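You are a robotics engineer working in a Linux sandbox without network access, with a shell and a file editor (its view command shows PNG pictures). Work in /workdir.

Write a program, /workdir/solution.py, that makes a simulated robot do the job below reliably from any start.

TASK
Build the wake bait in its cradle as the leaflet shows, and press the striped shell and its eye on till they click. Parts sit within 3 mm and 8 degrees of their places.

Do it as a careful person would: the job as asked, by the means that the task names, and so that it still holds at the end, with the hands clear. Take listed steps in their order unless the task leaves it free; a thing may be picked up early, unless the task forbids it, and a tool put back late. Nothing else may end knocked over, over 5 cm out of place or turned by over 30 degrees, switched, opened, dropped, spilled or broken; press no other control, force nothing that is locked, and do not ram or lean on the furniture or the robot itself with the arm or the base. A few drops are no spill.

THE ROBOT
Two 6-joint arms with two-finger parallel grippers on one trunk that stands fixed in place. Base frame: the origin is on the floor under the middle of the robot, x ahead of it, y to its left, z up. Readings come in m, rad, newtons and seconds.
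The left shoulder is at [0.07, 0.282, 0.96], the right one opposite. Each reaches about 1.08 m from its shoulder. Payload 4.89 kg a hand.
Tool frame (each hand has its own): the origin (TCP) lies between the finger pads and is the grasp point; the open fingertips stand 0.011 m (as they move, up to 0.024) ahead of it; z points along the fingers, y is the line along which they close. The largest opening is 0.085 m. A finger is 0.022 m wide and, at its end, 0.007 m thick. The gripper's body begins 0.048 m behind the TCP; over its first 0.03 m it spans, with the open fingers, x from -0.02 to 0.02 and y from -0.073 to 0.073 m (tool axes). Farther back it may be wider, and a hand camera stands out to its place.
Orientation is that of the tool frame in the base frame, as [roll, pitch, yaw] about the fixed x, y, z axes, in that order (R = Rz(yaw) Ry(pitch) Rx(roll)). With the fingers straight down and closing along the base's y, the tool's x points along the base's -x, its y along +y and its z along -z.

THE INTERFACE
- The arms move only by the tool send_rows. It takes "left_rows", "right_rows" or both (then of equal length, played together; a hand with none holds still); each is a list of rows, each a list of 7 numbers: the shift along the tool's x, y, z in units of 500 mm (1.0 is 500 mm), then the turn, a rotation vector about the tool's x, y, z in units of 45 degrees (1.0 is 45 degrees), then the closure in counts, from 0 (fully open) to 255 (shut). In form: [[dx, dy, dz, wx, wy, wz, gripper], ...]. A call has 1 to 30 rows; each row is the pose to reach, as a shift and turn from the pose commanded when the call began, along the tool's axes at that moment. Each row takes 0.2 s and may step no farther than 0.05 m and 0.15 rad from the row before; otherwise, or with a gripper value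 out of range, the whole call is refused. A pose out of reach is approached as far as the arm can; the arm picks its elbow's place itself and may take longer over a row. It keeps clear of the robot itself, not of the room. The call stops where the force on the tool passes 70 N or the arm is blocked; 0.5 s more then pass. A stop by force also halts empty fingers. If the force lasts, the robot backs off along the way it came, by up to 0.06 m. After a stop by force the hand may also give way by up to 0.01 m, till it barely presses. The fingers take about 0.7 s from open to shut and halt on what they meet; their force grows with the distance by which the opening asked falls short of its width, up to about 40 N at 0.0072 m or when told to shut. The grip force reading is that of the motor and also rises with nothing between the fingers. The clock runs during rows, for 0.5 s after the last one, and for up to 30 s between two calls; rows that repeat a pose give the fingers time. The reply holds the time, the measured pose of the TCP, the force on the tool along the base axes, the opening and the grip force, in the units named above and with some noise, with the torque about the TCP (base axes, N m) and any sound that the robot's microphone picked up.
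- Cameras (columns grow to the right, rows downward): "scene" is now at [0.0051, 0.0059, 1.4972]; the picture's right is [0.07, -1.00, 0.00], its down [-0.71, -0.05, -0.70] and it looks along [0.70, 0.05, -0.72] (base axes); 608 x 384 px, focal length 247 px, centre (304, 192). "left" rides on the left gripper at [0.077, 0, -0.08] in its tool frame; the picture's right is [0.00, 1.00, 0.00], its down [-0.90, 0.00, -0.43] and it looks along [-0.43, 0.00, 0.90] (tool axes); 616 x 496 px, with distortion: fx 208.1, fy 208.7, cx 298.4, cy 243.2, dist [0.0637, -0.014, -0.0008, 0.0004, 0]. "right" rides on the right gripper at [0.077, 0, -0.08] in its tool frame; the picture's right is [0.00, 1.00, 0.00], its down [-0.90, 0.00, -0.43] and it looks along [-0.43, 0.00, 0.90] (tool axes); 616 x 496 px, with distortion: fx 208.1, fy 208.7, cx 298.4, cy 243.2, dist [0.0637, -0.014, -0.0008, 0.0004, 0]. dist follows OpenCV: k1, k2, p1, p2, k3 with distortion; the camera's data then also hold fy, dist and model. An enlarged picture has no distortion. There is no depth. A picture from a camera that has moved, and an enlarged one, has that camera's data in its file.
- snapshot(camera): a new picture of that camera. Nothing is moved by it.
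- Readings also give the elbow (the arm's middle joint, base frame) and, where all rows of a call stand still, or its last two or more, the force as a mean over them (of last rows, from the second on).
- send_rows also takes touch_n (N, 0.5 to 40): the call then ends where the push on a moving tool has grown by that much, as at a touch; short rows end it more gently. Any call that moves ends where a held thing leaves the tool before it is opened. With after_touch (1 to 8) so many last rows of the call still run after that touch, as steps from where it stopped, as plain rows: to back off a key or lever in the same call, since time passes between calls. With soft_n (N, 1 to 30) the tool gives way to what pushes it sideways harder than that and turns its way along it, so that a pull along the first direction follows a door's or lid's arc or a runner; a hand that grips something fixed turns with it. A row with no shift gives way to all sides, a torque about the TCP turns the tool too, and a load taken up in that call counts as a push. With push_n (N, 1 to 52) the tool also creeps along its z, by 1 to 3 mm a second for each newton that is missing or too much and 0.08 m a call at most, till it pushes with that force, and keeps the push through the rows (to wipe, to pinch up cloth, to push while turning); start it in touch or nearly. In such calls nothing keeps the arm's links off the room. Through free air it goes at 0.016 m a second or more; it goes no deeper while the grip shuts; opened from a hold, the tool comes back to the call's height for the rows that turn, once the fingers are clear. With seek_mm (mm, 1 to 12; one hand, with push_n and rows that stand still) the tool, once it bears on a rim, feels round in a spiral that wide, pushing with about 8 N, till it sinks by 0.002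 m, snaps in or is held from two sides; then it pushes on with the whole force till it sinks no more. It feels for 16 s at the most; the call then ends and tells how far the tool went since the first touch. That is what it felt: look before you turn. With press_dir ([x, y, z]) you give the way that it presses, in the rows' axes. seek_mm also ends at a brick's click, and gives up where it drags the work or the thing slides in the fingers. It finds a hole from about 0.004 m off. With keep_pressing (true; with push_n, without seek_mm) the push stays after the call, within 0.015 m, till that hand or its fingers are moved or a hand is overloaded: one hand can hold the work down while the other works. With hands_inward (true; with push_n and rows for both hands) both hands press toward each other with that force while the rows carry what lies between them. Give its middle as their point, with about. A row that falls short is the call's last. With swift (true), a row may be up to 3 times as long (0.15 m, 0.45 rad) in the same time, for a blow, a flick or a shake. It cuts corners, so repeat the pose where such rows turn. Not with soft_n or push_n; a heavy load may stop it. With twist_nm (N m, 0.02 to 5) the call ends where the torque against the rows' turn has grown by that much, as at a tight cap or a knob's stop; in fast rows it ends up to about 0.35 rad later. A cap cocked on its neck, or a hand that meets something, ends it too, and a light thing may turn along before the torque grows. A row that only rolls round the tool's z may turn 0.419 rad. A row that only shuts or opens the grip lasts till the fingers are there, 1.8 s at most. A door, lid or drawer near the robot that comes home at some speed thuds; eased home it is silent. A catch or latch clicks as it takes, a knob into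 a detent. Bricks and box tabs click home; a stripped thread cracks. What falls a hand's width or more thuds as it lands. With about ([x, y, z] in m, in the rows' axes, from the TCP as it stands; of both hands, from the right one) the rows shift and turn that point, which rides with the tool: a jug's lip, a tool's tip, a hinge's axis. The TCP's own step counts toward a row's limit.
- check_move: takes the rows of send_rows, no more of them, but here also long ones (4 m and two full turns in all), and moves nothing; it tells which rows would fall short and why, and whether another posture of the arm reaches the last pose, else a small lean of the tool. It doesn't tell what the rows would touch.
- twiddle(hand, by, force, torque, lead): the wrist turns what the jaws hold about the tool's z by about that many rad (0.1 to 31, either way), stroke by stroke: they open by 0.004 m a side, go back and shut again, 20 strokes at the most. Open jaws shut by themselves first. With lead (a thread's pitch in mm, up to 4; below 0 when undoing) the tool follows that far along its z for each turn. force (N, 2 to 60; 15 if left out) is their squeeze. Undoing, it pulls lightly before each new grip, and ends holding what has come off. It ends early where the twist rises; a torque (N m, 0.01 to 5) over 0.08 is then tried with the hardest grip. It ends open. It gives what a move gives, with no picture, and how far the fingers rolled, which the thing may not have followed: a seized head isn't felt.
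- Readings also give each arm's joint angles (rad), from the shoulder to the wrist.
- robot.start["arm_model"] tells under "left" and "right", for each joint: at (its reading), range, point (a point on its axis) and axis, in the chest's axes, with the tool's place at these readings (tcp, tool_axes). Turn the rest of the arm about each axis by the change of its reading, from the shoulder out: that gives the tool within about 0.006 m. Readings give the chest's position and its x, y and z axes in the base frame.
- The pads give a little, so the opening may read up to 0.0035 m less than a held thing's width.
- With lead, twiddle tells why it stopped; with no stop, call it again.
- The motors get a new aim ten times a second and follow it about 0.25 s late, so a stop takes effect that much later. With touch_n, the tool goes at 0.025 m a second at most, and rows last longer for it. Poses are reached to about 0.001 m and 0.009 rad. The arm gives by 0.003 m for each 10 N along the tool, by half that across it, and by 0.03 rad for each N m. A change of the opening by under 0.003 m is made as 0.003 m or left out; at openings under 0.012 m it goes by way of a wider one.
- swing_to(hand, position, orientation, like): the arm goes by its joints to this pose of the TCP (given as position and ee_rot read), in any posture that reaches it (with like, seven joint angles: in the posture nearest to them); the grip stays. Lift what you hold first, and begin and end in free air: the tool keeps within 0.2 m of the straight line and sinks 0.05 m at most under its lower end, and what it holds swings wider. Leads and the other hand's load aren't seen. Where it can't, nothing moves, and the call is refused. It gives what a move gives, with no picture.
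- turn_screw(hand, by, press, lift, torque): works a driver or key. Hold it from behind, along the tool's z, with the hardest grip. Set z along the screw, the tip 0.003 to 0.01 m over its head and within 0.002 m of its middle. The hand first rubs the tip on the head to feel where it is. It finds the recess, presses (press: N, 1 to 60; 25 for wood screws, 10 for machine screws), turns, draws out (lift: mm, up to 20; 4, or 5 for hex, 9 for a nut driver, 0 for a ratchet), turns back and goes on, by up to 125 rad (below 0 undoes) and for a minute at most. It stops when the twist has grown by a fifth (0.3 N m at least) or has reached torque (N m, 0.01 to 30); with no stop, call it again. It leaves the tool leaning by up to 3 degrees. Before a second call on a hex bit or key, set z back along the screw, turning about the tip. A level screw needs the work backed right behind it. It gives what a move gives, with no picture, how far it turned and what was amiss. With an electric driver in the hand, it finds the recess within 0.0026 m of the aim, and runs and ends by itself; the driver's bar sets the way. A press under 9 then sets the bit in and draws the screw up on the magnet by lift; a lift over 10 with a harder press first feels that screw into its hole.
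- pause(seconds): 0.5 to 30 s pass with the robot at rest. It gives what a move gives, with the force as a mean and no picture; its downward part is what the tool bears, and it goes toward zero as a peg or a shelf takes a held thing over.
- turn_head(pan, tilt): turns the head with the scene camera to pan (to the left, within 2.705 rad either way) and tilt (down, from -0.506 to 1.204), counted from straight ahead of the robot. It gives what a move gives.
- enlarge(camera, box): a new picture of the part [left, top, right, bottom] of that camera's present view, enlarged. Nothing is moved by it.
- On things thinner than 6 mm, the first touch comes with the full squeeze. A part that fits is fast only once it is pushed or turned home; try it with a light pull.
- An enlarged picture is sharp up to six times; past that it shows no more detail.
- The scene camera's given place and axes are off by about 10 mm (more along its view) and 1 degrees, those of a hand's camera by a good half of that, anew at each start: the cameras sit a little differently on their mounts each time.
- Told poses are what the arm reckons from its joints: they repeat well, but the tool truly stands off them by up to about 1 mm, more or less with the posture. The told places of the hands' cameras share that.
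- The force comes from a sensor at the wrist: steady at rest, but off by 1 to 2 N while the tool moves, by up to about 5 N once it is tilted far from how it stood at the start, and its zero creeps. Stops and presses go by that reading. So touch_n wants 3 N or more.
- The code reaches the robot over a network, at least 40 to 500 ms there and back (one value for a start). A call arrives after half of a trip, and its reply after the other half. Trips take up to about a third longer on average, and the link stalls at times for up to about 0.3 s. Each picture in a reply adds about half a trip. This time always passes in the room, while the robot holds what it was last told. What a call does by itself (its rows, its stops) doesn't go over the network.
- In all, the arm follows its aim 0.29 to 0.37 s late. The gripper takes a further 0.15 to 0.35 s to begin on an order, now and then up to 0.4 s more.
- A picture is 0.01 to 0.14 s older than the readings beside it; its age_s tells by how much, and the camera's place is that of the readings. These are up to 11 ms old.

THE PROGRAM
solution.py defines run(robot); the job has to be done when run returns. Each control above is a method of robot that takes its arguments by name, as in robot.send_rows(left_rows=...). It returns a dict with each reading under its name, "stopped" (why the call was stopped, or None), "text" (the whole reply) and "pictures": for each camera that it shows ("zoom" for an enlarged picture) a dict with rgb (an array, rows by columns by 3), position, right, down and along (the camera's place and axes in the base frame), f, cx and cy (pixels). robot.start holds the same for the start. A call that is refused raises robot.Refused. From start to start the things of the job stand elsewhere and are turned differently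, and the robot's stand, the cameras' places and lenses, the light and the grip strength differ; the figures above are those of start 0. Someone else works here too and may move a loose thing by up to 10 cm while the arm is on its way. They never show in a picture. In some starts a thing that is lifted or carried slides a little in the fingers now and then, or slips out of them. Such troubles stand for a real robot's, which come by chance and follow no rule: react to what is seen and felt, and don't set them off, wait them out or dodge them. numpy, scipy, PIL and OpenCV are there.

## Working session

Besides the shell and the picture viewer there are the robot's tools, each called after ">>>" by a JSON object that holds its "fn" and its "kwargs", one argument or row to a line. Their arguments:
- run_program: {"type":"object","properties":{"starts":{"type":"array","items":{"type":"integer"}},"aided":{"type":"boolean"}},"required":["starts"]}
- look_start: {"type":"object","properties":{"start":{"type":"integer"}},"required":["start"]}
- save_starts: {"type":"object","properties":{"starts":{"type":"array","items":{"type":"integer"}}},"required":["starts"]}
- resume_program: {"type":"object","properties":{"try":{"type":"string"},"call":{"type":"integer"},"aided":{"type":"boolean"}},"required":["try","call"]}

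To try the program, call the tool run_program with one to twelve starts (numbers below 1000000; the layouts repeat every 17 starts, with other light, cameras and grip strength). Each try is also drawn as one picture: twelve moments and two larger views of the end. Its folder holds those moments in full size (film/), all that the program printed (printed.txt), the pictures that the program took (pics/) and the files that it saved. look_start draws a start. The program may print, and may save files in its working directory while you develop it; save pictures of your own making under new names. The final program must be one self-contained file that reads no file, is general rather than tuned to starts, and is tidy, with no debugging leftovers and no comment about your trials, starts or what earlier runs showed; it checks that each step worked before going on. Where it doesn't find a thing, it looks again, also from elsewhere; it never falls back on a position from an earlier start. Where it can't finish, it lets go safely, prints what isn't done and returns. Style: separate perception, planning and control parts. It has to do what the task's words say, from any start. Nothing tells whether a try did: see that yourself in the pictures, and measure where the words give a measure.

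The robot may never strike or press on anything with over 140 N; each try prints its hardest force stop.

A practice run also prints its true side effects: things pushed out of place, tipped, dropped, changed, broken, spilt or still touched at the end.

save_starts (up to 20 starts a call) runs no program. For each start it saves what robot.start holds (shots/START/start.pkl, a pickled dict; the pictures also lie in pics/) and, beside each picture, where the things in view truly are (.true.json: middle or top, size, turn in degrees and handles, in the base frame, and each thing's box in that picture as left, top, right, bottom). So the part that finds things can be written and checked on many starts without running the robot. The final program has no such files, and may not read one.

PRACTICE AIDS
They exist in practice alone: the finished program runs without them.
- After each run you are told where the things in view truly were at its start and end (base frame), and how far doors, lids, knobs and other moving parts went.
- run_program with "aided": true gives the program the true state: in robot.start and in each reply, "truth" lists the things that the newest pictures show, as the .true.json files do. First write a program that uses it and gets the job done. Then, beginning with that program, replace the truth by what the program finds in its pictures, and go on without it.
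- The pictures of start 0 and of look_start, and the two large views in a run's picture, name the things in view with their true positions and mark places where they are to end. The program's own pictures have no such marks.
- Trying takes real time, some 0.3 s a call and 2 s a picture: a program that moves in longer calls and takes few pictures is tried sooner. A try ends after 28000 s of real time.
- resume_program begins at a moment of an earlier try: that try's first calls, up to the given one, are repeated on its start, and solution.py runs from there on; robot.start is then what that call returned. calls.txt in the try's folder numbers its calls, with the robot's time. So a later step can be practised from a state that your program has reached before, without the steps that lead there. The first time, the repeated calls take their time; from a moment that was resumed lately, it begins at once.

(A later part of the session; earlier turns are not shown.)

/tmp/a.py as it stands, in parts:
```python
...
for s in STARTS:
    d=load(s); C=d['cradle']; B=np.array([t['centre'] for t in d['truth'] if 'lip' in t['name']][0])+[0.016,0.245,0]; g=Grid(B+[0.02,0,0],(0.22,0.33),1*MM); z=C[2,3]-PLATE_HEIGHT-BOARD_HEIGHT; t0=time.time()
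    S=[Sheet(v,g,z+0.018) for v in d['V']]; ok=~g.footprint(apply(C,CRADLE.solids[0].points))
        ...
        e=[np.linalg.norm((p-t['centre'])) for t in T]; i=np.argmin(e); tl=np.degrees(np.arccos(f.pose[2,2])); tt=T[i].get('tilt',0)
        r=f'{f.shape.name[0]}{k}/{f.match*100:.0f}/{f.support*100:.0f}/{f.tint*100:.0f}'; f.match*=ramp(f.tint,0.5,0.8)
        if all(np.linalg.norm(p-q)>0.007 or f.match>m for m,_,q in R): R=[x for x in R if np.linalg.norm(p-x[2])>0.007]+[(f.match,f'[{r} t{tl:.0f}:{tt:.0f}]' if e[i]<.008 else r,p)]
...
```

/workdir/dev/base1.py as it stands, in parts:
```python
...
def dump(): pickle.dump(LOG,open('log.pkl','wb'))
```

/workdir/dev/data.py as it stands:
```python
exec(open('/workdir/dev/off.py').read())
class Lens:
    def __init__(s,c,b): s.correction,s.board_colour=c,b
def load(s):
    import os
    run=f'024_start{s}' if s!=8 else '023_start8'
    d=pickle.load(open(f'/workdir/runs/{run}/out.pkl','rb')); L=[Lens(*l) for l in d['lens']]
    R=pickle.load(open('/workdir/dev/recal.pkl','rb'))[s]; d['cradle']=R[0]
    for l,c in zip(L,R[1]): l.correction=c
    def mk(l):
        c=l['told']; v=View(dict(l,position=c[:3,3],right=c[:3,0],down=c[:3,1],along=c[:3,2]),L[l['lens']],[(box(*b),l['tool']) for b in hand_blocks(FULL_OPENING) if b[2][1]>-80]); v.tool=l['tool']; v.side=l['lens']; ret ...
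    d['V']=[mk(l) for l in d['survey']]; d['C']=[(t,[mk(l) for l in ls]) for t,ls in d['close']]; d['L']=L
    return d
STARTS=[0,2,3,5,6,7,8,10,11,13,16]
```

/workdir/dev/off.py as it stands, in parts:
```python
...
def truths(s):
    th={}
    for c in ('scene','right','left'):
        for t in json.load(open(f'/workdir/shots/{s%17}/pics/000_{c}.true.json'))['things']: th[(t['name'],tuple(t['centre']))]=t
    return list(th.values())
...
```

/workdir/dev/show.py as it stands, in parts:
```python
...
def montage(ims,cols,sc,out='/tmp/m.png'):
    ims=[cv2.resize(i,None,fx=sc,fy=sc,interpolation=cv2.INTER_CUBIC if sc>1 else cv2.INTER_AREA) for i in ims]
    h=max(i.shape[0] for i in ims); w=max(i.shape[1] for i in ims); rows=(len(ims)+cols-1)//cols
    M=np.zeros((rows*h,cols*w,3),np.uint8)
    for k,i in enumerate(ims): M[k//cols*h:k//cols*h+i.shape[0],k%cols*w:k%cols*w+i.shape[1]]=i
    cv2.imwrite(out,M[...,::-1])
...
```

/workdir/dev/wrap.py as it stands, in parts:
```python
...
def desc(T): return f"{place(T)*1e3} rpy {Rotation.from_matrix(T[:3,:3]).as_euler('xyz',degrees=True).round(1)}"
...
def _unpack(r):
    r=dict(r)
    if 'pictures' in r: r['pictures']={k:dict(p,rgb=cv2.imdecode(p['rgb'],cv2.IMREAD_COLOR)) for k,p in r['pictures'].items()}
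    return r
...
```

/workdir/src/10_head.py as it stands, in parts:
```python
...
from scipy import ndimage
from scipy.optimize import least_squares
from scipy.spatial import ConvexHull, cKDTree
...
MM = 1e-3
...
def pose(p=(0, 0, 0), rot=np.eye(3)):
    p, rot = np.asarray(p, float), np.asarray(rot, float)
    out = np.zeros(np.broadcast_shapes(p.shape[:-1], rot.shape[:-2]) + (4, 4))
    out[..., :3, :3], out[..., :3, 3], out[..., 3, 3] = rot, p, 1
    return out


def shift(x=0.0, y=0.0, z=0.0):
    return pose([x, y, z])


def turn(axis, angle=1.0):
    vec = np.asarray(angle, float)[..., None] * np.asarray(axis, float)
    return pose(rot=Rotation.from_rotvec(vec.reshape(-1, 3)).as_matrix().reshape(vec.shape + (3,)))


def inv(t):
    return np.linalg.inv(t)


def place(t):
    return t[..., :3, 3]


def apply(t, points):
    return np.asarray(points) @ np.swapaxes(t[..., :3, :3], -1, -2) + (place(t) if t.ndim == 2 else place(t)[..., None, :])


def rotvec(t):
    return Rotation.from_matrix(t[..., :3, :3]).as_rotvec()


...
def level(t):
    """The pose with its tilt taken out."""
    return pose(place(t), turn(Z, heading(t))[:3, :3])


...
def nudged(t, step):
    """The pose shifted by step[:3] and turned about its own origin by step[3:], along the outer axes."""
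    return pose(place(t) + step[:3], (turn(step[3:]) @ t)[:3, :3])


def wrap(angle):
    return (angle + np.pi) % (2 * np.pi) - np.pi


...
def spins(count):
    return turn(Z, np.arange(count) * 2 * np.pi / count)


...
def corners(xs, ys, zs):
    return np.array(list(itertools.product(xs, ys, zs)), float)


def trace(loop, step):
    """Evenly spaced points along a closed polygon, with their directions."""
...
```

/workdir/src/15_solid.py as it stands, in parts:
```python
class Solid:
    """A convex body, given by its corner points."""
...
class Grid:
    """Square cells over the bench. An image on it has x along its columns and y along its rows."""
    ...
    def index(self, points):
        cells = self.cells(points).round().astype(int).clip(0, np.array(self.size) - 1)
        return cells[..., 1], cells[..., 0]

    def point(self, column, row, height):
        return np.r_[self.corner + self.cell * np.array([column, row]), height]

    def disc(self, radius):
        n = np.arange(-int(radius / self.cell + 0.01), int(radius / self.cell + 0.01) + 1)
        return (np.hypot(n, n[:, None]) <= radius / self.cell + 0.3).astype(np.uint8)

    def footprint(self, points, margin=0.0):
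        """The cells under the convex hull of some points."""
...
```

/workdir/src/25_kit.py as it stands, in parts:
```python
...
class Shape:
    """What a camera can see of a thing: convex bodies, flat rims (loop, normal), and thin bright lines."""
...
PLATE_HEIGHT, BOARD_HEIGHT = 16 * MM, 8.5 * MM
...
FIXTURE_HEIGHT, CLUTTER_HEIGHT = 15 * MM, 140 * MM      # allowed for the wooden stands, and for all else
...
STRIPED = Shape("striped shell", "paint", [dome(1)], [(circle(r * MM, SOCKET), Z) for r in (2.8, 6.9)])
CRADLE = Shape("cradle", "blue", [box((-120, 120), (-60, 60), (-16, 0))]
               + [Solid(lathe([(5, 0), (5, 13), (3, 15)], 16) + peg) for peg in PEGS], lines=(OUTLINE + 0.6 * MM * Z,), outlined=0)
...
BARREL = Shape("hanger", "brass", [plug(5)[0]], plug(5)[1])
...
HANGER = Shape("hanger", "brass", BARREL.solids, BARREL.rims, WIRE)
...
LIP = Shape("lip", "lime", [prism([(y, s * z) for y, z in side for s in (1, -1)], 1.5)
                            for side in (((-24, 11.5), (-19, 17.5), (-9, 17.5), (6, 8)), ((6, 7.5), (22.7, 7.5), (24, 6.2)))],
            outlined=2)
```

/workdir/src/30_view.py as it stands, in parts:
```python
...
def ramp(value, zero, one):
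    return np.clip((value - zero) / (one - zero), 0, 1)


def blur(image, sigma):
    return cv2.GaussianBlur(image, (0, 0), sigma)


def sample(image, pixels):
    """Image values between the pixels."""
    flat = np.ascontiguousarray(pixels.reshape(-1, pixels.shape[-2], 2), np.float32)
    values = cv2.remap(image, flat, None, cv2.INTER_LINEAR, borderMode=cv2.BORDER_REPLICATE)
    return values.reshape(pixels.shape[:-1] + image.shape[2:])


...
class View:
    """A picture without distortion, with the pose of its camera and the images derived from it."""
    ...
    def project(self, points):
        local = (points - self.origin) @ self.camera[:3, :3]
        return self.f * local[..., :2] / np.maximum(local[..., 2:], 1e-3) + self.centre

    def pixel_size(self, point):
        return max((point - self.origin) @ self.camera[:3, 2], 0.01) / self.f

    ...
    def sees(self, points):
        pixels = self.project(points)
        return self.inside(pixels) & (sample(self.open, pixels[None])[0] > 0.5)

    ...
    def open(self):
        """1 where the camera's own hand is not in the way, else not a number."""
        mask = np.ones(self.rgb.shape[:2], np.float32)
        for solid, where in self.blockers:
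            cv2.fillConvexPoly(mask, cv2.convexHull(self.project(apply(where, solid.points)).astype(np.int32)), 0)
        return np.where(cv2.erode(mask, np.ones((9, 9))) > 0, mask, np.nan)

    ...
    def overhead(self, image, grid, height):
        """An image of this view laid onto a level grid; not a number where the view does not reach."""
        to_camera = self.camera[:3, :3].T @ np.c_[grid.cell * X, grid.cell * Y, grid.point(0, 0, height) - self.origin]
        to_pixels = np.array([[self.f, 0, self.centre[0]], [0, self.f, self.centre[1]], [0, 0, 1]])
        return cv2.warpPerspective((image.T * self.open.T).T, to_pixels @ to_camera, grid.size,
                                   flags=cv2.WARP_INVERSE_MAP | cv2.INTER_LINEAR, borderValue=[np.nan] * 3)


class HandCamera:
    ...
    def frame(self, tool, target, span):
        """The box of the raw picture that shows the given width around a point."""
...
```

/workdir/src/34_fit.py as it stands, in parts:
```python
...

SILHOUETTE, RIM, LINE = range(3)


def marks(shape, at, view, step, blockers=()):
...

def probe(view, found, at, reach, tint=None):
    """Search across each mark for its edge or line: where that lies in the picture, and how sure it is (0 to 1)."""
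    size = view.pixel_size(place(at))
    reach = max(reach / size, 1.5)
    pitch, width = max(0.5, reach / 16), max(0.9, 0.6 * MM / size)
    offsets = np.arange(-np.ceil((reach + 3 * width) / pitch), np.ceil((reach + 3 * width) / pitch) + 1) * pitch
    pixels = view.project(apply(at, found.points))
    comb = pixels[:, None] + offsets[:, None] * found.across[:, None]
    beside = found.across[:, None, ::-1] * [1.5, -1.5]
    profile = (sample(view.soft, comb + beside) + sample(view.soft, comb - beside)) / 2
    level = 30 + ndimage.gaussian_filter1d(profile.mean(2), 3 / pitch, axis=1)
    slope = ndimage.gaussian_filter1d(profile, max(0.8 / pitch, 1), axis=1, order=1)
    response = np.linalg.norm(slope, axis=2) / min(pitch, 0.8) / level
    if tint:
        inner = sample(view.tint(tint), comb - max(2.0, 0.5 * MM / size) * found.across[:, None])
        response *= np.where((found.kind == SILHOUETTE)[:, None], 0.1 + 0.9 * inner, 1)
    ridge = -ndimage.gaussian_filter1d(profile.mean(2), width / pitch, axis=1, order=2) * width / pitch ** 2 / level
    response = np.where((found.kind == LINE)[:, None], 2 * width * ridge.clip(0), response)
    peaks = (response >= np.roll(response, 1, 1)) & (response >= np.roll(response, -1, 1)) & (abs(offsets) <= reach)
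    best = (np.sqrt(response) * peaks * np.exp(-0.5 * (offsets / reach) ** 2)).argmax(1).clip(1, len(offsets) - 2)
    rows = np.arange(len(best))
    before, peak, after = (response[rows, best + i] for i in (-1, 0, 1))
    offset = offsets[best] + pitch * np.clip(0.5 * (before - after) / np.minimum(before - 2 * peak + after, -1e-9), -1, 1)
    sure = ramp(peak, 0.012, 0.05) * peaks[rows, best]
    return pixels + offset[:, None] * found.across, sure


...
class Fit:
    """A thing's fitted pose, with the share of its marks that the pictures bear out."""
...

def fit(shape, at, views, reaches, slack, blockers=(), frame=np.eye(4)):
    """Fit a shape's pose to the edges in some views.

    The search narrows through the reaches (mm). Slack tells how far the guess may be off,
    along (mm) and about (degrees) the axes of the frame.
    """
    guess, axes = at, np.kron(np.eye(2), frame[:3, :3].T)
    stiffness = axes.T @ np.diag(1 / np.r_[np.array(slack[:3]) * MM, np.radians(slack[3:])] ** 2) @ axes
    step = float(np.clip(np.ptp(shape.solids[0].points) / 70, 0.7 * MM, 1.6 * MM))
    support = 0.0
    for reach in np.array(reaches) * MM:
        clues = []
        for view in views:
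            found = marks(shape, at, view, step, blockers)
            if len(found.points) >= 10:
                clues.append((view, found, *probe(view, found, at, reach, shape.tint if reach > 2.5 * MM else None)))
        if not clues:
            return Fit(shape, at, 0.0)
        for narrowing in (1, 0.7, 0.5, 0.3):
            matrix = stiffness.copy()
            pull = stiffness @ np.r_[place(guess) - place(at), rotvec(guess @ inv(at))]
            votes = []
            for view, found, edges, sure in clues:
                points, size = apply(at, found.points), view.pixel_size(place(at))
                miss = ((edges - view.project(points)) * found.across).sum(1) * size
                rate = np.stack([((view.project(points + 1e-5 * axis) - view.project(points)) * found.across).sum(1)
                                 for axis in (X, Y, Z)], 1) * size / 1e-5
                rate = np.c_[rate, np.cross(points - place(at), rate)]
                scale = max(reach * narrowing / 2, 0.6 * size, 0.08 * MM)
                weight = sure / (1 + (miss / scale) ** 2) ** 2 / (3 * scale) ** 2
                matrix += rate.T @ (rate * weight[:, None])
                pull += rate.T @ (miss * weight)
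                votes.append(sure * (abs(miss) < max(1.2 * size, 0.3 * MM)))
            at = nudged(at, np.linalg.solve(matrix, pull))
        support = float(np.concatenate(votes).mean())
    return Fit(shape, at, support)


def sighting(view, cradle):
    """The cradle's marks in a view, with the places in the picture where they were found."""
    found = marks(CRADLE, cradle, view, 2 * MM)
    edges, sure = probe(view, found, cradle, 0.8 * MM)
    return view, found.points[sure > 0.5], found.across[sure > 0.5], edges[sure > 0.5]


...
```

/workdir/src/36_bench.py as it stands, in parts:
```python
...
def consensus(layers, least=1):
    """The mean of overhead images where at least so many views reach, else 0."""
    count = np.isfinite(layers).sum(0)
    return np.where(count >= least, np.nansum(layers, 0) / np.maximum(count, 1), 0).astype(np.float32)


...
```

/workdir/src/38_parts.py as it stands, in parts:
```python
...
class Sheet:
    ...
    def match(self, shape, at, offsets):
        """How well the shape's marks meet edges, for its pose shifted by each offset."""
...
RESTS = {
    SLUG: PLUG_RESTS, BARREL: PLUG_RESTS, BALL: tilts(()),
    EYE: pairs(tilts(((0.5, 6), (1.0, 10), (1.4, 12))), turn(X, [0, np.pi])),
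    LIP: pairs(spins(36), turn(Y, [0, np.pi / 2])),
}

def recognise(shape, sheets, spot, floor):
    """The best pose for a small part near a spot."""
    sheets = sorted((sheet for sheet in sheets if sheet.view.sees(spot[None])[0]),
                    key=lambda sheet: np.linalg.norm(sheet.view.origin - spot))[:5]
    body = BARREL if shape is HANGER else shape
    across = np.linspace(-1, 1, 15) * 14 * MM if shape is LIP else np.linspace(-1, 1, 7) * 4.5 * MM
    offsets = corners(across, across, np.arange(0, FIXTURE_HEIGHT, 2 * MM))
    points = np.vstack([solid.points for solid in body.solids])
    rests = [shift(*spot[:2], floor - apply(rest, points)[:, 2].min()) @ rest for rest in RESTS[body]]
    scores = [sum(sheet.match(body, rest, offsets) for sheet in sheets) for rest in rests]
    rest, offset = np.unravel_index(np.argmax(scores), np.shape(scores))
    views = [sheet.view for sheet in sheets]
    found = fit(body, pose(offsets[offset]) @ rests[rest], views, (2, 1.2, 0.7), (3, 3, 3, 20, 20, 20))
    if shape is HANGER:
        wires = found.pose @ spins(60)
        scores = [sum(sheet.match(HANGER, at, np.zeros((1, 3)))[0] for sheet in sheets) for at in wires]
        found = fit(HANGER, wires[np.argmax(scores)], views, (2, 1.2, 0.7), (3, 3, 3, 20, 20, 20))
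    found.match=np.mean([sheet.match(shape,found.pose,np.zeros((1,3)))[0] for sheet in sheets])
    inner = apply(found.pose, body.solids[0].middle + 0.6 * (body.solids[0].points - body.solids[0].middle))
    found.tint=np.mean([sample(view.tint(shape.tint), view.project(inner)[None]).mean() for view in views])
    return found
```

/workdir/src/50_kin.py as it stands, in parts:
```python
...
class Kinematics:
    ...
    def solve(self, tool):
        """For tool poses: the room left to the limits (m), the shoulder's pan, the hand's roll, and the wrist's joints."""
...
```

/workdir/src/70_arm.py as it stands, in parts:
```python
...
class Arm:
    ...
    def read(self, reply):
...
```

View /tmp/m.png

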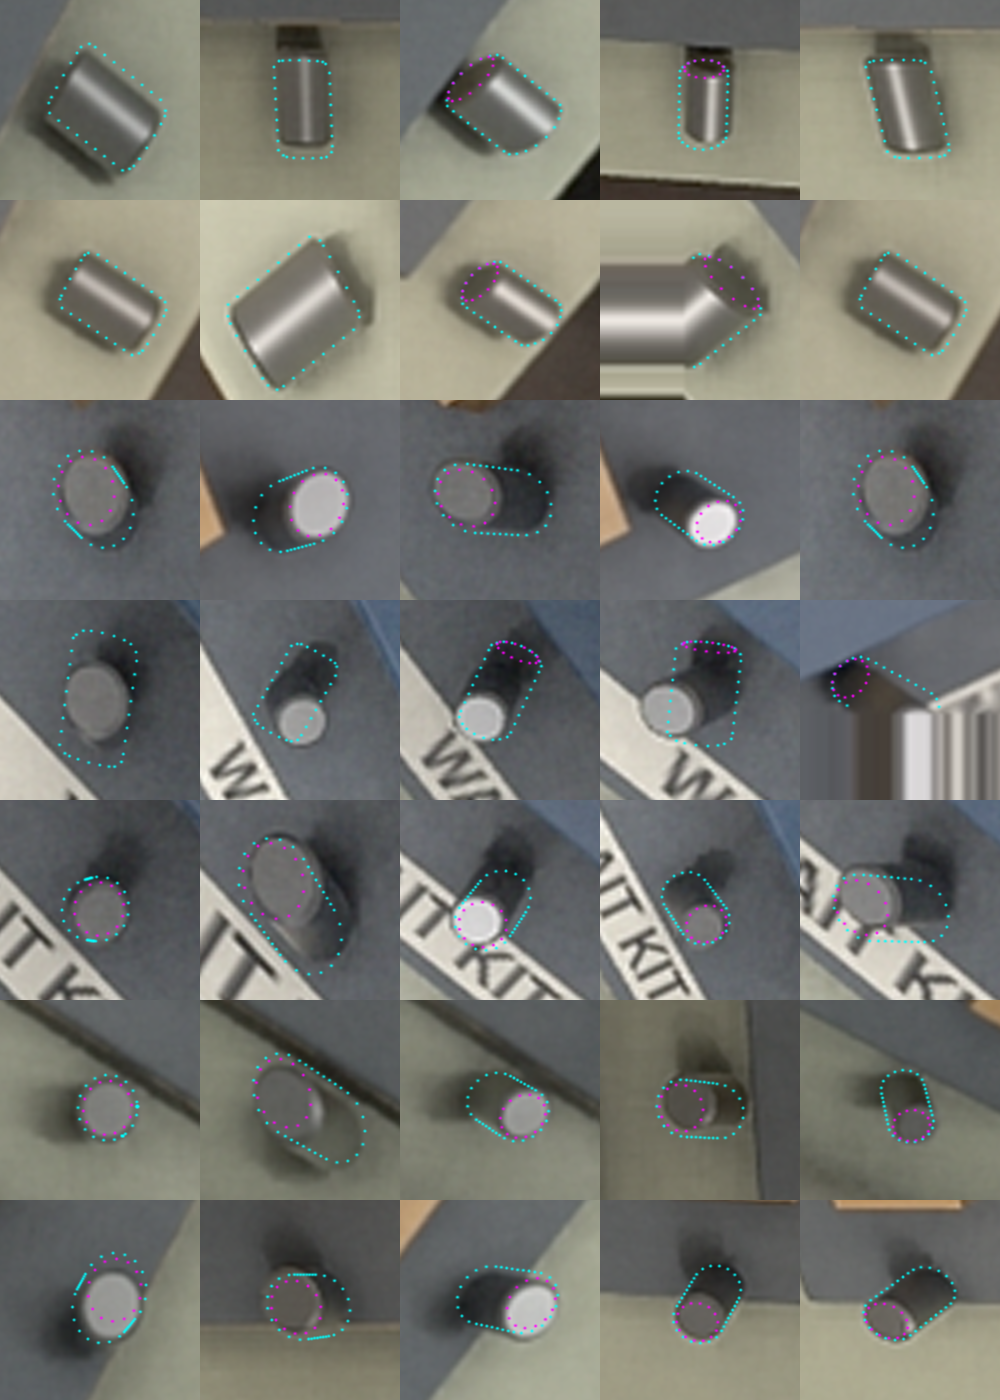

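```bash
cd /workdir; python3 - <<'E'
p='src/34_fit.py'; s=open(p).read()
s=s.replace('def probe(view, found, at, reach, tint=None):','def probe(view, found, at, reach, tint=None, slip=0):')
s=s.replace('''    size = view.pixel_size(place(at))
    reach = max(''','''    size = view.pixel_size(place(at))
    pixels = view.project(apply(at, found.points)) + slip / size
    reach = max(''').replace('''    pixels = view.project(apply(at, found.points))
    comb''','''    comb''')
i,j=s.index('def fit('),s.index('def sighting')
s=s[:i]+'''def fit(shape, at, views, reaches, slack, blockers=(), frame=np.eye(4)):
    """Fit a shape's pose to the edges in some views, which may each be a little off against the others.

    The search narrows through the reaches (mm). Slack tells how far the guess may be off,
    along (mm) and about (degrees) the axes of the frame.
    """
    guess, axes, slips = at, np.kron(np.eye(2), frame[:3, :3].T), np.zeros((len(views), 2))
    stiffness = block_diag(axes.T @ np.diag(1 / np.r_[np.array(slack[:3]) * MM, np.radians(slack[3:])] ** 2) @ axes,
                           np.eye(slips.size) / (POSTURE_ERROR if len(views) > 1 else 1e-6) ** 2)
    step = float(np.clip(np.ptp(shape.solids[0].points) / 70, 0.7 * MM, 1.6 * MM))
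    votes = []
    for reach in np.array(reaches) * MM:
        tint = shape.tint if reach > 2.5 * MM else None
        clues = [(i, view, marks(shape, at, view, step, blockers)) for i, view in enumerate(views)]
        clues = [(i, view, found, *probe(view, found, at, reach, tint, slips[i])) for i, view, found in clues if len(found.points) >= 10]
        if not clues:
            return Fit(shape, at, 0.0)
        for narrowing in (1, 0.7, 0.5, 0.3):
            matrix, votes = stiffness.copy(), []
            pull = stiffness @ np.r_[place(guess) - place(at), rotvec(guess @ inv(at)), -slips.ravel()]
            for i, view, found, edges, sure in clues:
                points, size = apply(at, found.points), view.pixel_size(place(at))
                pixels = view.project(points)
                miss = (((edges - pixels) * size - slips[i]) * found.across).sum(1)
                rate = np.stack([((view.project(points + 1e-5 * axis) - pixels) * found.across).sum(1)
                                 for axis in (X, Y, Z)], 1) * size / 1e-5
                rate = np.c_[rate, np.cross(points - place(at), rate), np.kron(np.eye(len(views))[i], found.across)]
                scale = max(reach * narrowing / 2, 0.6 * size, 0.08 * MM)
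                weight = sure / (1 + (miss / scale) ** 2) ** 2 / (3 * scale) ** 2
                matrix += rate.T @ (rate * weight[:, None])
                pull += rate.T @ (miss * weight)
                votes.append(sure * (abs(miss) < max(1.2 * size, 0.3 * MM)))
            change = np.linalg.solve(matrix, pull)
            at, slips = nudged(at, change[:6]), slips + change[6:].reshape(-1, 2)
    return Fit(shape, at, float(np.concatenate(votes).mean()))


'''+s[j:]
s=s.replace("SILHOUETTE, RIM, LINE = range(3)\n","SILHOUETTE, RIM, LINE = range(3)\nPOSTURE_ERROR = 0.7 * MM\n")
open(p,'w').write(s)
p='src/10_head.py'; s=open(p).read()
s=s.replace("from scipy.optimize","from scipy.linalg import block_diag\nfrom scipy.optimize"); open(p,'w').write(s)
p='src/38_parts.py'; s=open(p).read()
i=s.index('def recognise(')
s=s[:i]+'''def best_match(shape, sheets, poses, across, heights):
    """The best of some poses with the best of some offsets, and its score. Each sheet may be off by one step."""
    offsets = corners(across, across, heights)
    scores = np.array([[sheet.match(shape, at, offsets) for at in poses] for sheet in sheets])
    scores = scores.reshape(-1, len(across), len(across), len(heights))
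    scores = (0.3 * scores + 0.7 * ndimage.maximum_filter(scores, (1, 3, 3, 1))).reshape(len(sheets), len(poses), -1).mean(0)
    i, j = np.unravel_index(scores.argmax(), scores.shape)
    return pose(offsets[j]) @ poses[i], scores[i, j]


def recognise(shape, sheets, spot, floor):
    """The best pose for a small part that rests on or a little above the floor near a spot."""
    sheets = sorted((sheet for sheet in sheets if sheet.view.sees(spot[None])[0]),
                    key=lambda sheet: np.linalg.norm(sheet.view.origin - spot))[:4]
    views, body = [sheet.view for sheet in sheets], BARREL if shape is HANGER else shape
    points = np.vstack([solid.points for solid in body.solids])
    rests = [shift(*spot[:2], floor - apply(rest, points)[:, 2].min()) @ rest for rest in RESTS[body]]
    across = np.arange(-7, 8) * 2 * MM if shape is LIP else np.arange(-4, 5) * 1.4 * MM
    at, score = best_match(body, sheets, rests, across, np.arange(0, FIXTURE_HEIGHT, 2 * MM))
    found = fit(body, at, views, (2, 1.2, 0.7), (3, 3, 3, 20, 20, 20))
    if shape is HANGER:
        at, _ = best_match(HANGER, sheets, found.pose @ spins(60), np.arange(-1, 2) * MM, [0])
        found = fit(HANGER, at, views, (2, 1.2, 0.7), (3, 3, 3, 20, 20, 20))
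    inner = apply(found.pose, body.solids[0].middle + 0.6 * (body.solids[0].points - body.solids[0].middle))
    found.tint=np.mean([sample(view.tint(shape.tint), view.project(inner)[None]).mean() for view in views])
    found.match=score
    return found
'''
open(p,'w').write(s)
p='/tmp/a.py'; s=open(p).read()
s=s.replace("[:90]","[:50]").replace("(0.22,0.33)","(0.25,0.35)").replace("ramp(f.tint,0.5,0.8)","ramp(f.tint,0.4,0.85)")
open(p,'w').write(s)
E
python3 /tmp/a.py 6 2 0.7 > /tmp/o1 & python3 /tmp/a.py 7 2.5 0.7 > /tmp/o2; wait; cat /tmp/o1 /tmp/o2
```

```text
0 [b0/54/62/85 t1:0] [b1/45/58/84 t2:0] [s8/42/71/87 t3:0] [s41/40/47/96 t98:90] [s3/42/70/77 t1:0] s2/42/62/76 b4/29/35/98 b5/28/45/97 s9/27/45/98 t 10.3
2 [s4/46/67/95 t0:0] [s3/46/72/91 t1:0] [b1/45/62/88 t1:0] [b0/45/64/84 t1:0] [s7/44/81/95 t0:0] [b2/43/65/85 t1:0] b5/34/51/100 s15/29/33/92 s9/27/45/86 t 9.7
3 [b1/50/53/87 t1:0] [b0/49/70/91 t2:0] [b2/42/61/87 t2:0] [s5/41/71/99 t3:0] [s3/31/26/99 t88:0] s10/31/81/83 s6/24/53/97 s8/33/71/71 s24/22/16/100 t 10.9
5 [b0/50/67/90 t1:0] [b1/50/61/87 t3:0] [b2/46/62/88 t3:0] [s7/42/60/85 t42:0] [s10/39/70/93 t2:0] [s3/39/68/95 t1:0] s8/32/55/99 b5/28/37/100 s6/26/50/99 t 9.3
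6 [b0/50/67/88 t1:0] [b1/48/56/90 t2:0] [b2/45/57/84 t4:0] [s4/42/72/92 t1:0] [s3/39/69/100 t1:0] [s5/39/70/95 t1:0] s6/26/46/99 s42/24/43/100 b11/24/30/100 t 10.2
7 [b0/50/67/87 t2:0] [b2/45/69/86 t11:0] [s4/44/75/91 t1:0] [b1/42/65/83 t1:0] [s6/38/59/100 t40:0] s40/31/41/84 s3/29/45/96 s5/28/45/100 s7/27/39/95 t 10.3
8 [b0/52/64/87 t7:0] [b1/51/59/90 t6:0] [b2/46/50/85 t3:0] [s3/37/71/100 t2:0] s4/29/49/97 b7/26/32/100 b6/26/42/100 s32/25/46/92 b46/24/54/100 t 10.2
10 [b0/52/56/89 t4:0] [b2/49/52/88 t4:0] [b1/49/57/87 t3:0] [s6/46/78/85 t1:0] [s4/44/72/91 t4:0] [s3/43/65/100 t2:0] s8/30/67/99 s5/30/54/99 s9/25/47/99 t 9.6
11 [b0/52/62/87 t2:0] [b1/51/62/88 t1:0] [b3/43/64/84 t3:0] [s2/41/60/100 t11:0] [s8/39/66/83 t1:0] [s25/32/83/96 t1:0] s4/31/52/99 s9/29/58/87 s7/37/72/73 t 9.7
13 [b0/51/75/91 t1:0] [b1/51/66/90 t1:0] [b2/48/69/89 t1:0] [s6/45/73/97 t2:0] [s3/41/71/92 t1:0] b12/36/41/81 s7/32/55/99 s9/27/45/99 s5/24/43/99 t 9.4
16 [b1/50/60/87 t3:0] [b0/49/48/91 t6:0] [b2/48/59/88 t1:0] [s5/37/58/90 t3:0] b3/35/34/100 [s4/33/51/84 t42:0] b8/31/55/98 b6/29/46/98 s12/24/33/100 t 9.9
0 [b0/54/62/85 t1:0] [b1/45/58/84 t2:0] [b2/42/69/88 t1:0] [s3/42/67/83 t2:0] [s8/39/46/98 t99:90] b6/35/39/87 [s4/42/70/77 t1:0] b7/29/40/98 b10/28/43/98 t 10.5
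2 [s4/47/68/94 t4:0] [s3/46/72/91 t1:0] [b2/45/62/88 t1:0] [s14/44/78/94 t1:0] [b1/43/65/85 t1:0] [b0/44/77/83 t2:0] s7/35/61/100 s5/27/48/98 s6/26/45/85 t 9.6
3 [b1/49/38/89 t2:0] [b0/49/70/91 t2:0] [b2/42/61/87 t2:0] [s5/41/71/99 t3:0] [s3/31/26/99 t88:0] s8/33/82/82 s21/25/51/96 s7/33/70/71 s20/22/16/100 t 10.9
5 [b0/50/67/90 t1:0] [b1/49/70/89 t2:0] [b2/46/62/88 t3:0] [s4/44/74/87 t2:0] [s6/41/62/93 t3:0] [s3/39/69/94 t1:0] [s9/34/55/89 t42:0] s19/32/55/99 b11/28/37/100 t 9.6
6 [b0/50/67/88 t1:0] [b1/49/56/90 t4:0] [b2/45/57/84 t4:0] [s4/42/71/92 t1:0] b3/40/41/100 [s5/39/68/95 t2:0] s17/26/55/99 s28/24/44/100 b6/24/28/100 t 10.2
7 [b0/50/74/88 t2:0] [b2/45/58/86 t10:0] [s3/44/73/91 t0:0] [b1/42/65/83 t1:0] [s4/38/56/100 t38:0] s34/31/54/93 s11/31/51/86 s5/28/43/100 s8/28/42/96 t 10.4
8 [b1/52/59/89 t11:0] [b0/52/64/87 t7:0] [b2/46/50/85 t3:0] [s12/39/77/100 t89:90] [s21/39/60/100 t84:90] [s3/37/71/100 t2:0] s8/29/49/97 s15/27/53/100 b9/26/38/100 t 10.4
10 [b0/52/56/89 t4:0] [b2/49/52/88 t4:0] [b1/49/57/87 t3:0] [s5/45/78/85 t1:0] [s4/43/71/90 t4:0] [s3/43/65/100 t2:0] s12/30/67/99 s8/30/42/99 s10/36/78/71 t 9.9
11 [b1/52/62/87 t2:0] [b0/51/62/88 t1:0] [b3/42/54/85 t7:0] [s2/41/73/100 t1:0] [s4/37/67/83 t1:0] s5/31/52/99 s8/29/58/87 s15/21/36/100 b23/21/38/100 t 9.6
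13 [b0/51/52/90 t2:0] [b1/50/73/91 t2:0] [b2/48/69/89 t1:0] [s3/45/73/97 t2:0] [s5/41/72/92 t1:0] b10/36/41/81 s15/32/55/98 b13/28/55/99 s17/27/45/99 t 9.5
16 [b1/50/60/87 t3:0] [b0/49/48/91 t6:0] [b2/49/65/87 t1:0] b3/36/36/100 [s9/34/70/89 t5:0] [s4/33/51/84 t42:0] b19/31/55/98 [s6/30/61/93 t3:0] b14/29/42/99 t 10.0
```

```bash
cd /workdir; python3 - <<'E'
p='src/25_kit.py'; s=open(p).read()
s=s.replace('CRADLE = Shape(','''BOARD_EDGE = corners((-0.17, 0.17), (-0.28, 0.28), (0,))[[0, 2, 3, 1]]
BOARD = Shape("board", "board", [Solid(np.vstack([BOARD_EDGE, BOARD_EDGE - BOARD_HEIGHT * Z]))], [(BOARD_EDGE, Z)], outlined=0)
CRADLE = Shape(''',1)
open(p,'w').write(s)
p='src/36_bench.py'; s=open(p).read()
s=s.rstrip('\n')+'''


def find_board(views, near):
    """The board's rough pose: where its outline holds the most of its colour."""
    grid, stencil = Grid(near, 0.6, 5 * MM), Grid((0, 0), 0.33, 5 * MM)
    colour = consensus([view.overhead(view.tint("board") - 0.4, grid, near[2]) for view in views])
    turns = spins(120)[:60]
    scores = np.array([cv2.filter2D(colour, -1, stencil.footprint(apply(at, BOARD_EDGE)).astype(np.float32)) for at in turns])
    i, row, column = np.unravel_index(scores.argmax(), scores.shape)
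    return pose(grid.point(column, row, near[2])) @ turns[i]


'''
open(p,'w').write(s)
E
cat > /tmp/b.py <<'E'
exec(open('/workdir/dev/data.py').read()); exec(open('/workdir/dev/wrap.py').read())
ims=[]; out={}
for s in STARTS:
    run=f'024_start{s}' if s!=8 else '023_start8'
    d=load(s); C=d['cradle']; st,log=pickle.load(open(f'/workdir/runs/{run}/tape.pkl','rb'))
    n,kw,r=[l for l in log if l[0]=='enlarge' and l[1]['camera']!='scene'][16]; v=View(_unpack(r)['pictures']['zoom'],d['L'][kw['camera']=='right'])
    t0=time.time(); B=find_board([v],place(C)-PLATE_HEIGHT*Z); f=fit(BOARD,B,d['V'],(16,8,4,2),(15,15,.5,.1,.1,3)); out[s]=f.pose
    print(s,desc(B),'->',desc(f.pose),'%.2f'%f.support,'%.1f'%(time.time()-t0))
    if s in(0,3,6,8,13,16):
        g=Grid(place(f.pose),(0.3,0.42),2*MM); z=C[2,3]-PLATE_HEIGHT-BOARD_HEIGHT
        L=[]
        for v in d['V']:
            a,b,l=v.colour(); L.append(v.overhead(blur((b-a)/2,2),g,z))
        m=np.nan_to_num(np.nanmedian(L,0)); m=cv2.applyColorMap((ramp(m,-0.02,0.14)*255).astype(np.uint8),cv2.COLORMAP_JET)[...,::-1]; ims.append(np.ascontiguousarray(m[::-1,::-1].transpose(1,0,2)))
pickle.dump(out,open('/workdir/dev/boards.pkl','wb'))
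print([t for t in truths(0) if not any(k in t['name'] for k in('slug','hanger','ball','eye','shell','lip'))])
montage(ims,3,1.2)
E
python3 -W ignore /tmp/b.py
```

```text
0 [790.    25.44 749.67] rpy [0. 0. 0.] -> [795.63  26.3  748.47] rpy [ 0.1  0.  -0.1] 0.86 0.6
2 [845.64  29.17 749.08] rpy [0. 0. 0.] -> [847.23  24.97 748.14] rpy [-0.1  0.  -0. ] 0.90 0.5
3 [796.57  21.24 748.85] rpy [0. 0. 0.] -> [798.07  24.47 749.37] rpy [-0.1  0.   0.4] 0.89 0.6
5 [846.54  68.73 748.63] rpy [0. 0. 0.] -> [848.41  74.64 748.55] rpy [-0.1  0.1  0.2] 0.89 0.6
6 [845.07  29.54 748.72] rpy [0. 0. 0.] -> [846.32  25.32 749.01] rpy [-0.1  0.1 -0. ] 0.91 0.6
7 [795.09  30.03 749.13] rpy [0. 0. 0.] -> [795.74  24.69 748.37] rpy [ 0.1 -0.   0. ] 0.90 0.6
8 [850.37 119.09 747.79] rpy [0. 0. 0.] -> [847.38 125.42 747.8 ] rpy [-0.   0.1  0.2] 0.93 0.6
10 [795.63  79.29 749.27] rpy [0. 0. 0.] -> [796.73  74.8  748.25] rpy [-0.1 -0.   0.1] 0.96 0.6
11 [796.43  79.42 748.46] rpy [0. 0. 0.] -> [797.68  75.42 747.32] rpy [-0.2  0.1  0.2] 0.92 0.6
13 [795.12  29.62 748.21] rpy [0. 0. 0.] -> [795.9   25.01 746.87] rpy [-0.   0.1 -0.1] 0.95 0.5
16 [895.24  20.51 749.82] rpy [0. 0. 0.] -> [895.93  25.84 749.08] rpy [-0.1 -0.1 -0.4] 0.91 0.5
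[{'name': 'lure cradle', 'centre': [0.71, -0.05, 0.764], 'size': [0.24, 0.12, 0.031], 'yaw': 1.0, 'tilt': 0, 'foot_top_z': [0.749, 0.78], 'box': [20, 192, 153, 314]}, {'name': 'teal t-shirt', 'centre': [0.776, 0.464, 0.779], 'corners': [[0.691, 0.502, 0.754], [0.708, 0.355, 0.748], [0.876, 0.436, 0.75], [0.841, 0.563, 0.753]], 'top_z': 0.872, 'own_corners': [[0.771, 0.383, 0.746], [0.753, 0.459, 0.745], [0.874, 0.48, 0.745], [0.703, 0.403, 0.747]], 'lies_open': 0.17, 'neck': [0.829, 0.555, 0.746], 'box': [311, 242, 421, 347]}]
```

View /tmp/m.png

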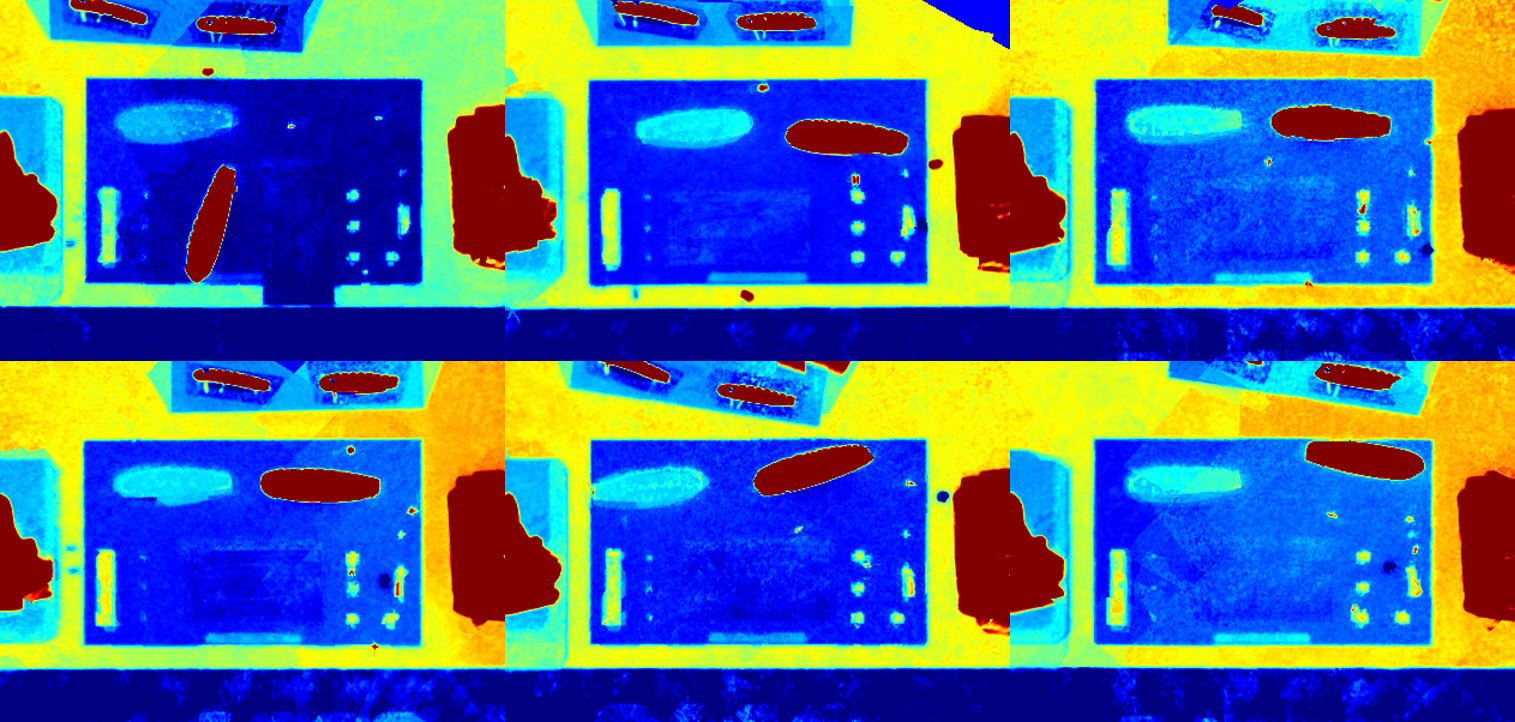

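```bash
cd /workdir; cat > src/36_bench.py <<'E'
# ======================================================================================
# Perception: the bench and the large things on it
# ======================================================================================

def consensus(layers, least=1):
    """The mean of overhead images where at least so many views reach, else 0."""
    count = np.isfinite(layers).sum(0)
    return np.where(count >= least, np.nansum(layers, 0) / np.maximum(count, 1), 0).astype(np.float32)


def morphed(mask, operation, disc):
    return cv2.morphologyEx(mask.astype(np.uint8), operation, disc) > 0


def long_guesses(shape, views, grid, height):
    """Poses for the cradle or a shell, either way round, on the patches of its colour that are nearest to its size."""
    mask = consensus([view.overhead(view.tint(shape.tint), grid, height) for view in views]) > 0.5
    mask = morphed(mask, cv2.MORPH_CLOSE, grid.disc(5 * MM)).astype(np.uint8)
    size, ranked = np.ptp(shape.solids[0].points, axis=0)[:2], []
    for contour in cv2.findContours(mask, cv2.RETR_EXTERNAL, cv2.CHAIN_APPROX_NONE)[0]:
        middle, sides, angle = cv2.minAreaRect(contour)
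        error = abs(np.log((np.sort(sides)[::-1] + 1) * grid.cell / size)).sum()
        ranked.append((error, middle, np.radians(angle) + (np.pi / 2 if sides[1] > sides[0] else 0)))
    return [pose(grid.point(*middle, height)) @ turn(Z, yaw + flip)
            for error, middle, yaw in sorted(ranked)[:3] if error < 0.7 for flip in (0, np.pi)]


def median_colour(views, points):
    """The logarithmic colour that most of the points show."""
    colours = np.vstack([sample(view.soft, view.project(points)[None])[0][view.sees(points)] for view in views])
    return np.log(np.median(colours, 0) + 10)


def rough_board(views, near):
    """The board's pose where its outline holds the most of its colour."""
    grid, stencil = Grid(near, 0.6, 5 * MM), Grid((0, 0), 0.33, 5 * MM)
    colour = consensus([view.overhead(view.tint("board") - 0.4, grid, near[2]) for view in views])
    turns = spins(120)[:60]
    scores = np.array([cv2.filter2D(colour, -1, stencil.footprint(apply(at, BOARD_EDGE)).astype(np.float32)) for at in turns])
    i, row, column = np.unravel_index(scores.argmax(), scores.shape)
    return pose(grid.point(column, row, near[2])) @ turns[i]


def stands(views, grid, board_top):
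    """The cells on which the wooden stands are."""
    layers = [consensus([view.overhead(view.tint("wood"), grid, board_top + height) for view in views], 2)
              for height in (0.5 * FIXTURE_HEIGHT, 0.9 * FIXTURE_HEIGHT)]
    mask = morphed(np.max(layers, 0) > 0.65, cv2.MORPH_OPEN, grid.disc(2 * MM))
    return morphed(mask, cv2.MORPH_CLOSE, grid.disc(3 * MM))


def bare_table(views, grid, table, board):
    """The cells where the views show the same green as right around the board."""
    rim = trace(apply(board, BOARD_EDGE + np.sign(BOARD_EDGE) * 15 * MM), 5 * MM)[0] - BOARD_HEIGHT * Z
    layers = []
    for view in views:
        a, b, _ = view.colour()
        green, seen = blur((b - a) / 2, 2.5), view.sees(rim)
        if seen.sum() > 20:
            usual = np.median(sample(green, view.project(rim[seen])[None]))
            layers.append(view.overhead(ramp(abs(green - usual), 0.026, 0.018), grid, table))
    return consensus(layers) > 0.4


E
cat > /tmp/b.py <<'E'
exec(open('/workdir/dev/data.py').read())
ims=[]; BB=pickle.load(open('/workdir/dev/boards.pkl','rb'))
for s in map(int,sys.argv[1:]):
    d=load(s); C=d['cradle']; B=level(BB[s]); B[2,3]=C[2,3]-PLATE_HEIGHT; V=d['V']; t0=time.time()
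    pts=apply(B,corners(np.linspace(-.16,.16,20),np.linspace(-.27,.27,30),(0,)))
    for l in d['L']:
        old=l.board_colour; l.board_colour=median_colour([v for v in V if v.lens is l],pts); print(s,l.board_colour-old,end=' ')
    g=Grid(place(B),(0.31,0.42),MM); z=B[2,3]
    W=stands(V,g,z); on=g.footprint(apply(B,BOARD_EDGE)); bare=bare_table(V,g,z-BOARD_HEIGHT,B); print(time.time()-t0)
    free=bare|g.footprint(apply(B,BOARD_EDGE),6*MM)|g.footprint(apply(C,CRADLE.solids[0].points),8*MM)
    free=morphed(free,cv2.MORPH_OPEN,g.disc(4*MM)); cl=morphed(~free,cv2.MORPH_OPEN,g.disc(18*MM))
    lay=np.array([v.overhead(v.soft*90/np.exp(v.lens.board_colour),g,z+0.013) for v in V])
    m=np.nan_to_num(np.nanmedian(lay,0)).clip(0,255).astype(np.uint8)
    for M,c in((W&on,(0,255,255)),(cl,(255,0,0))): cv2.drawContours(m,cv2.findContours(M.astype(np.uint8),cv2.RETR_LIST,cv2.CHAIN_APPROX_NONE)[0],-1,c,1)
    ims.append(np.ascontiguousarray(m[::-1,::-1].transpose(1,0,2)))
montage(ims,2,1)
E
python3 -W ignore /tmp/b.py 0 5 8 13
```

```text
0 [0.132 0.128 0.114] 0 [0.092 0.084 0.091] 0.34303784370422363
5 [0.028 0.035 0.025] 5 [-0.033 -0.019 -0.02 ] 0.25226640701293945
8 [0.018 0.027 0.019] 8 [0.027 0.034 0.004] 0.24459171295166016
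13 [-0.005 -0.012 -0.035] 13 [-0.049 -0.02  -0.021] 0.253814697265625
```

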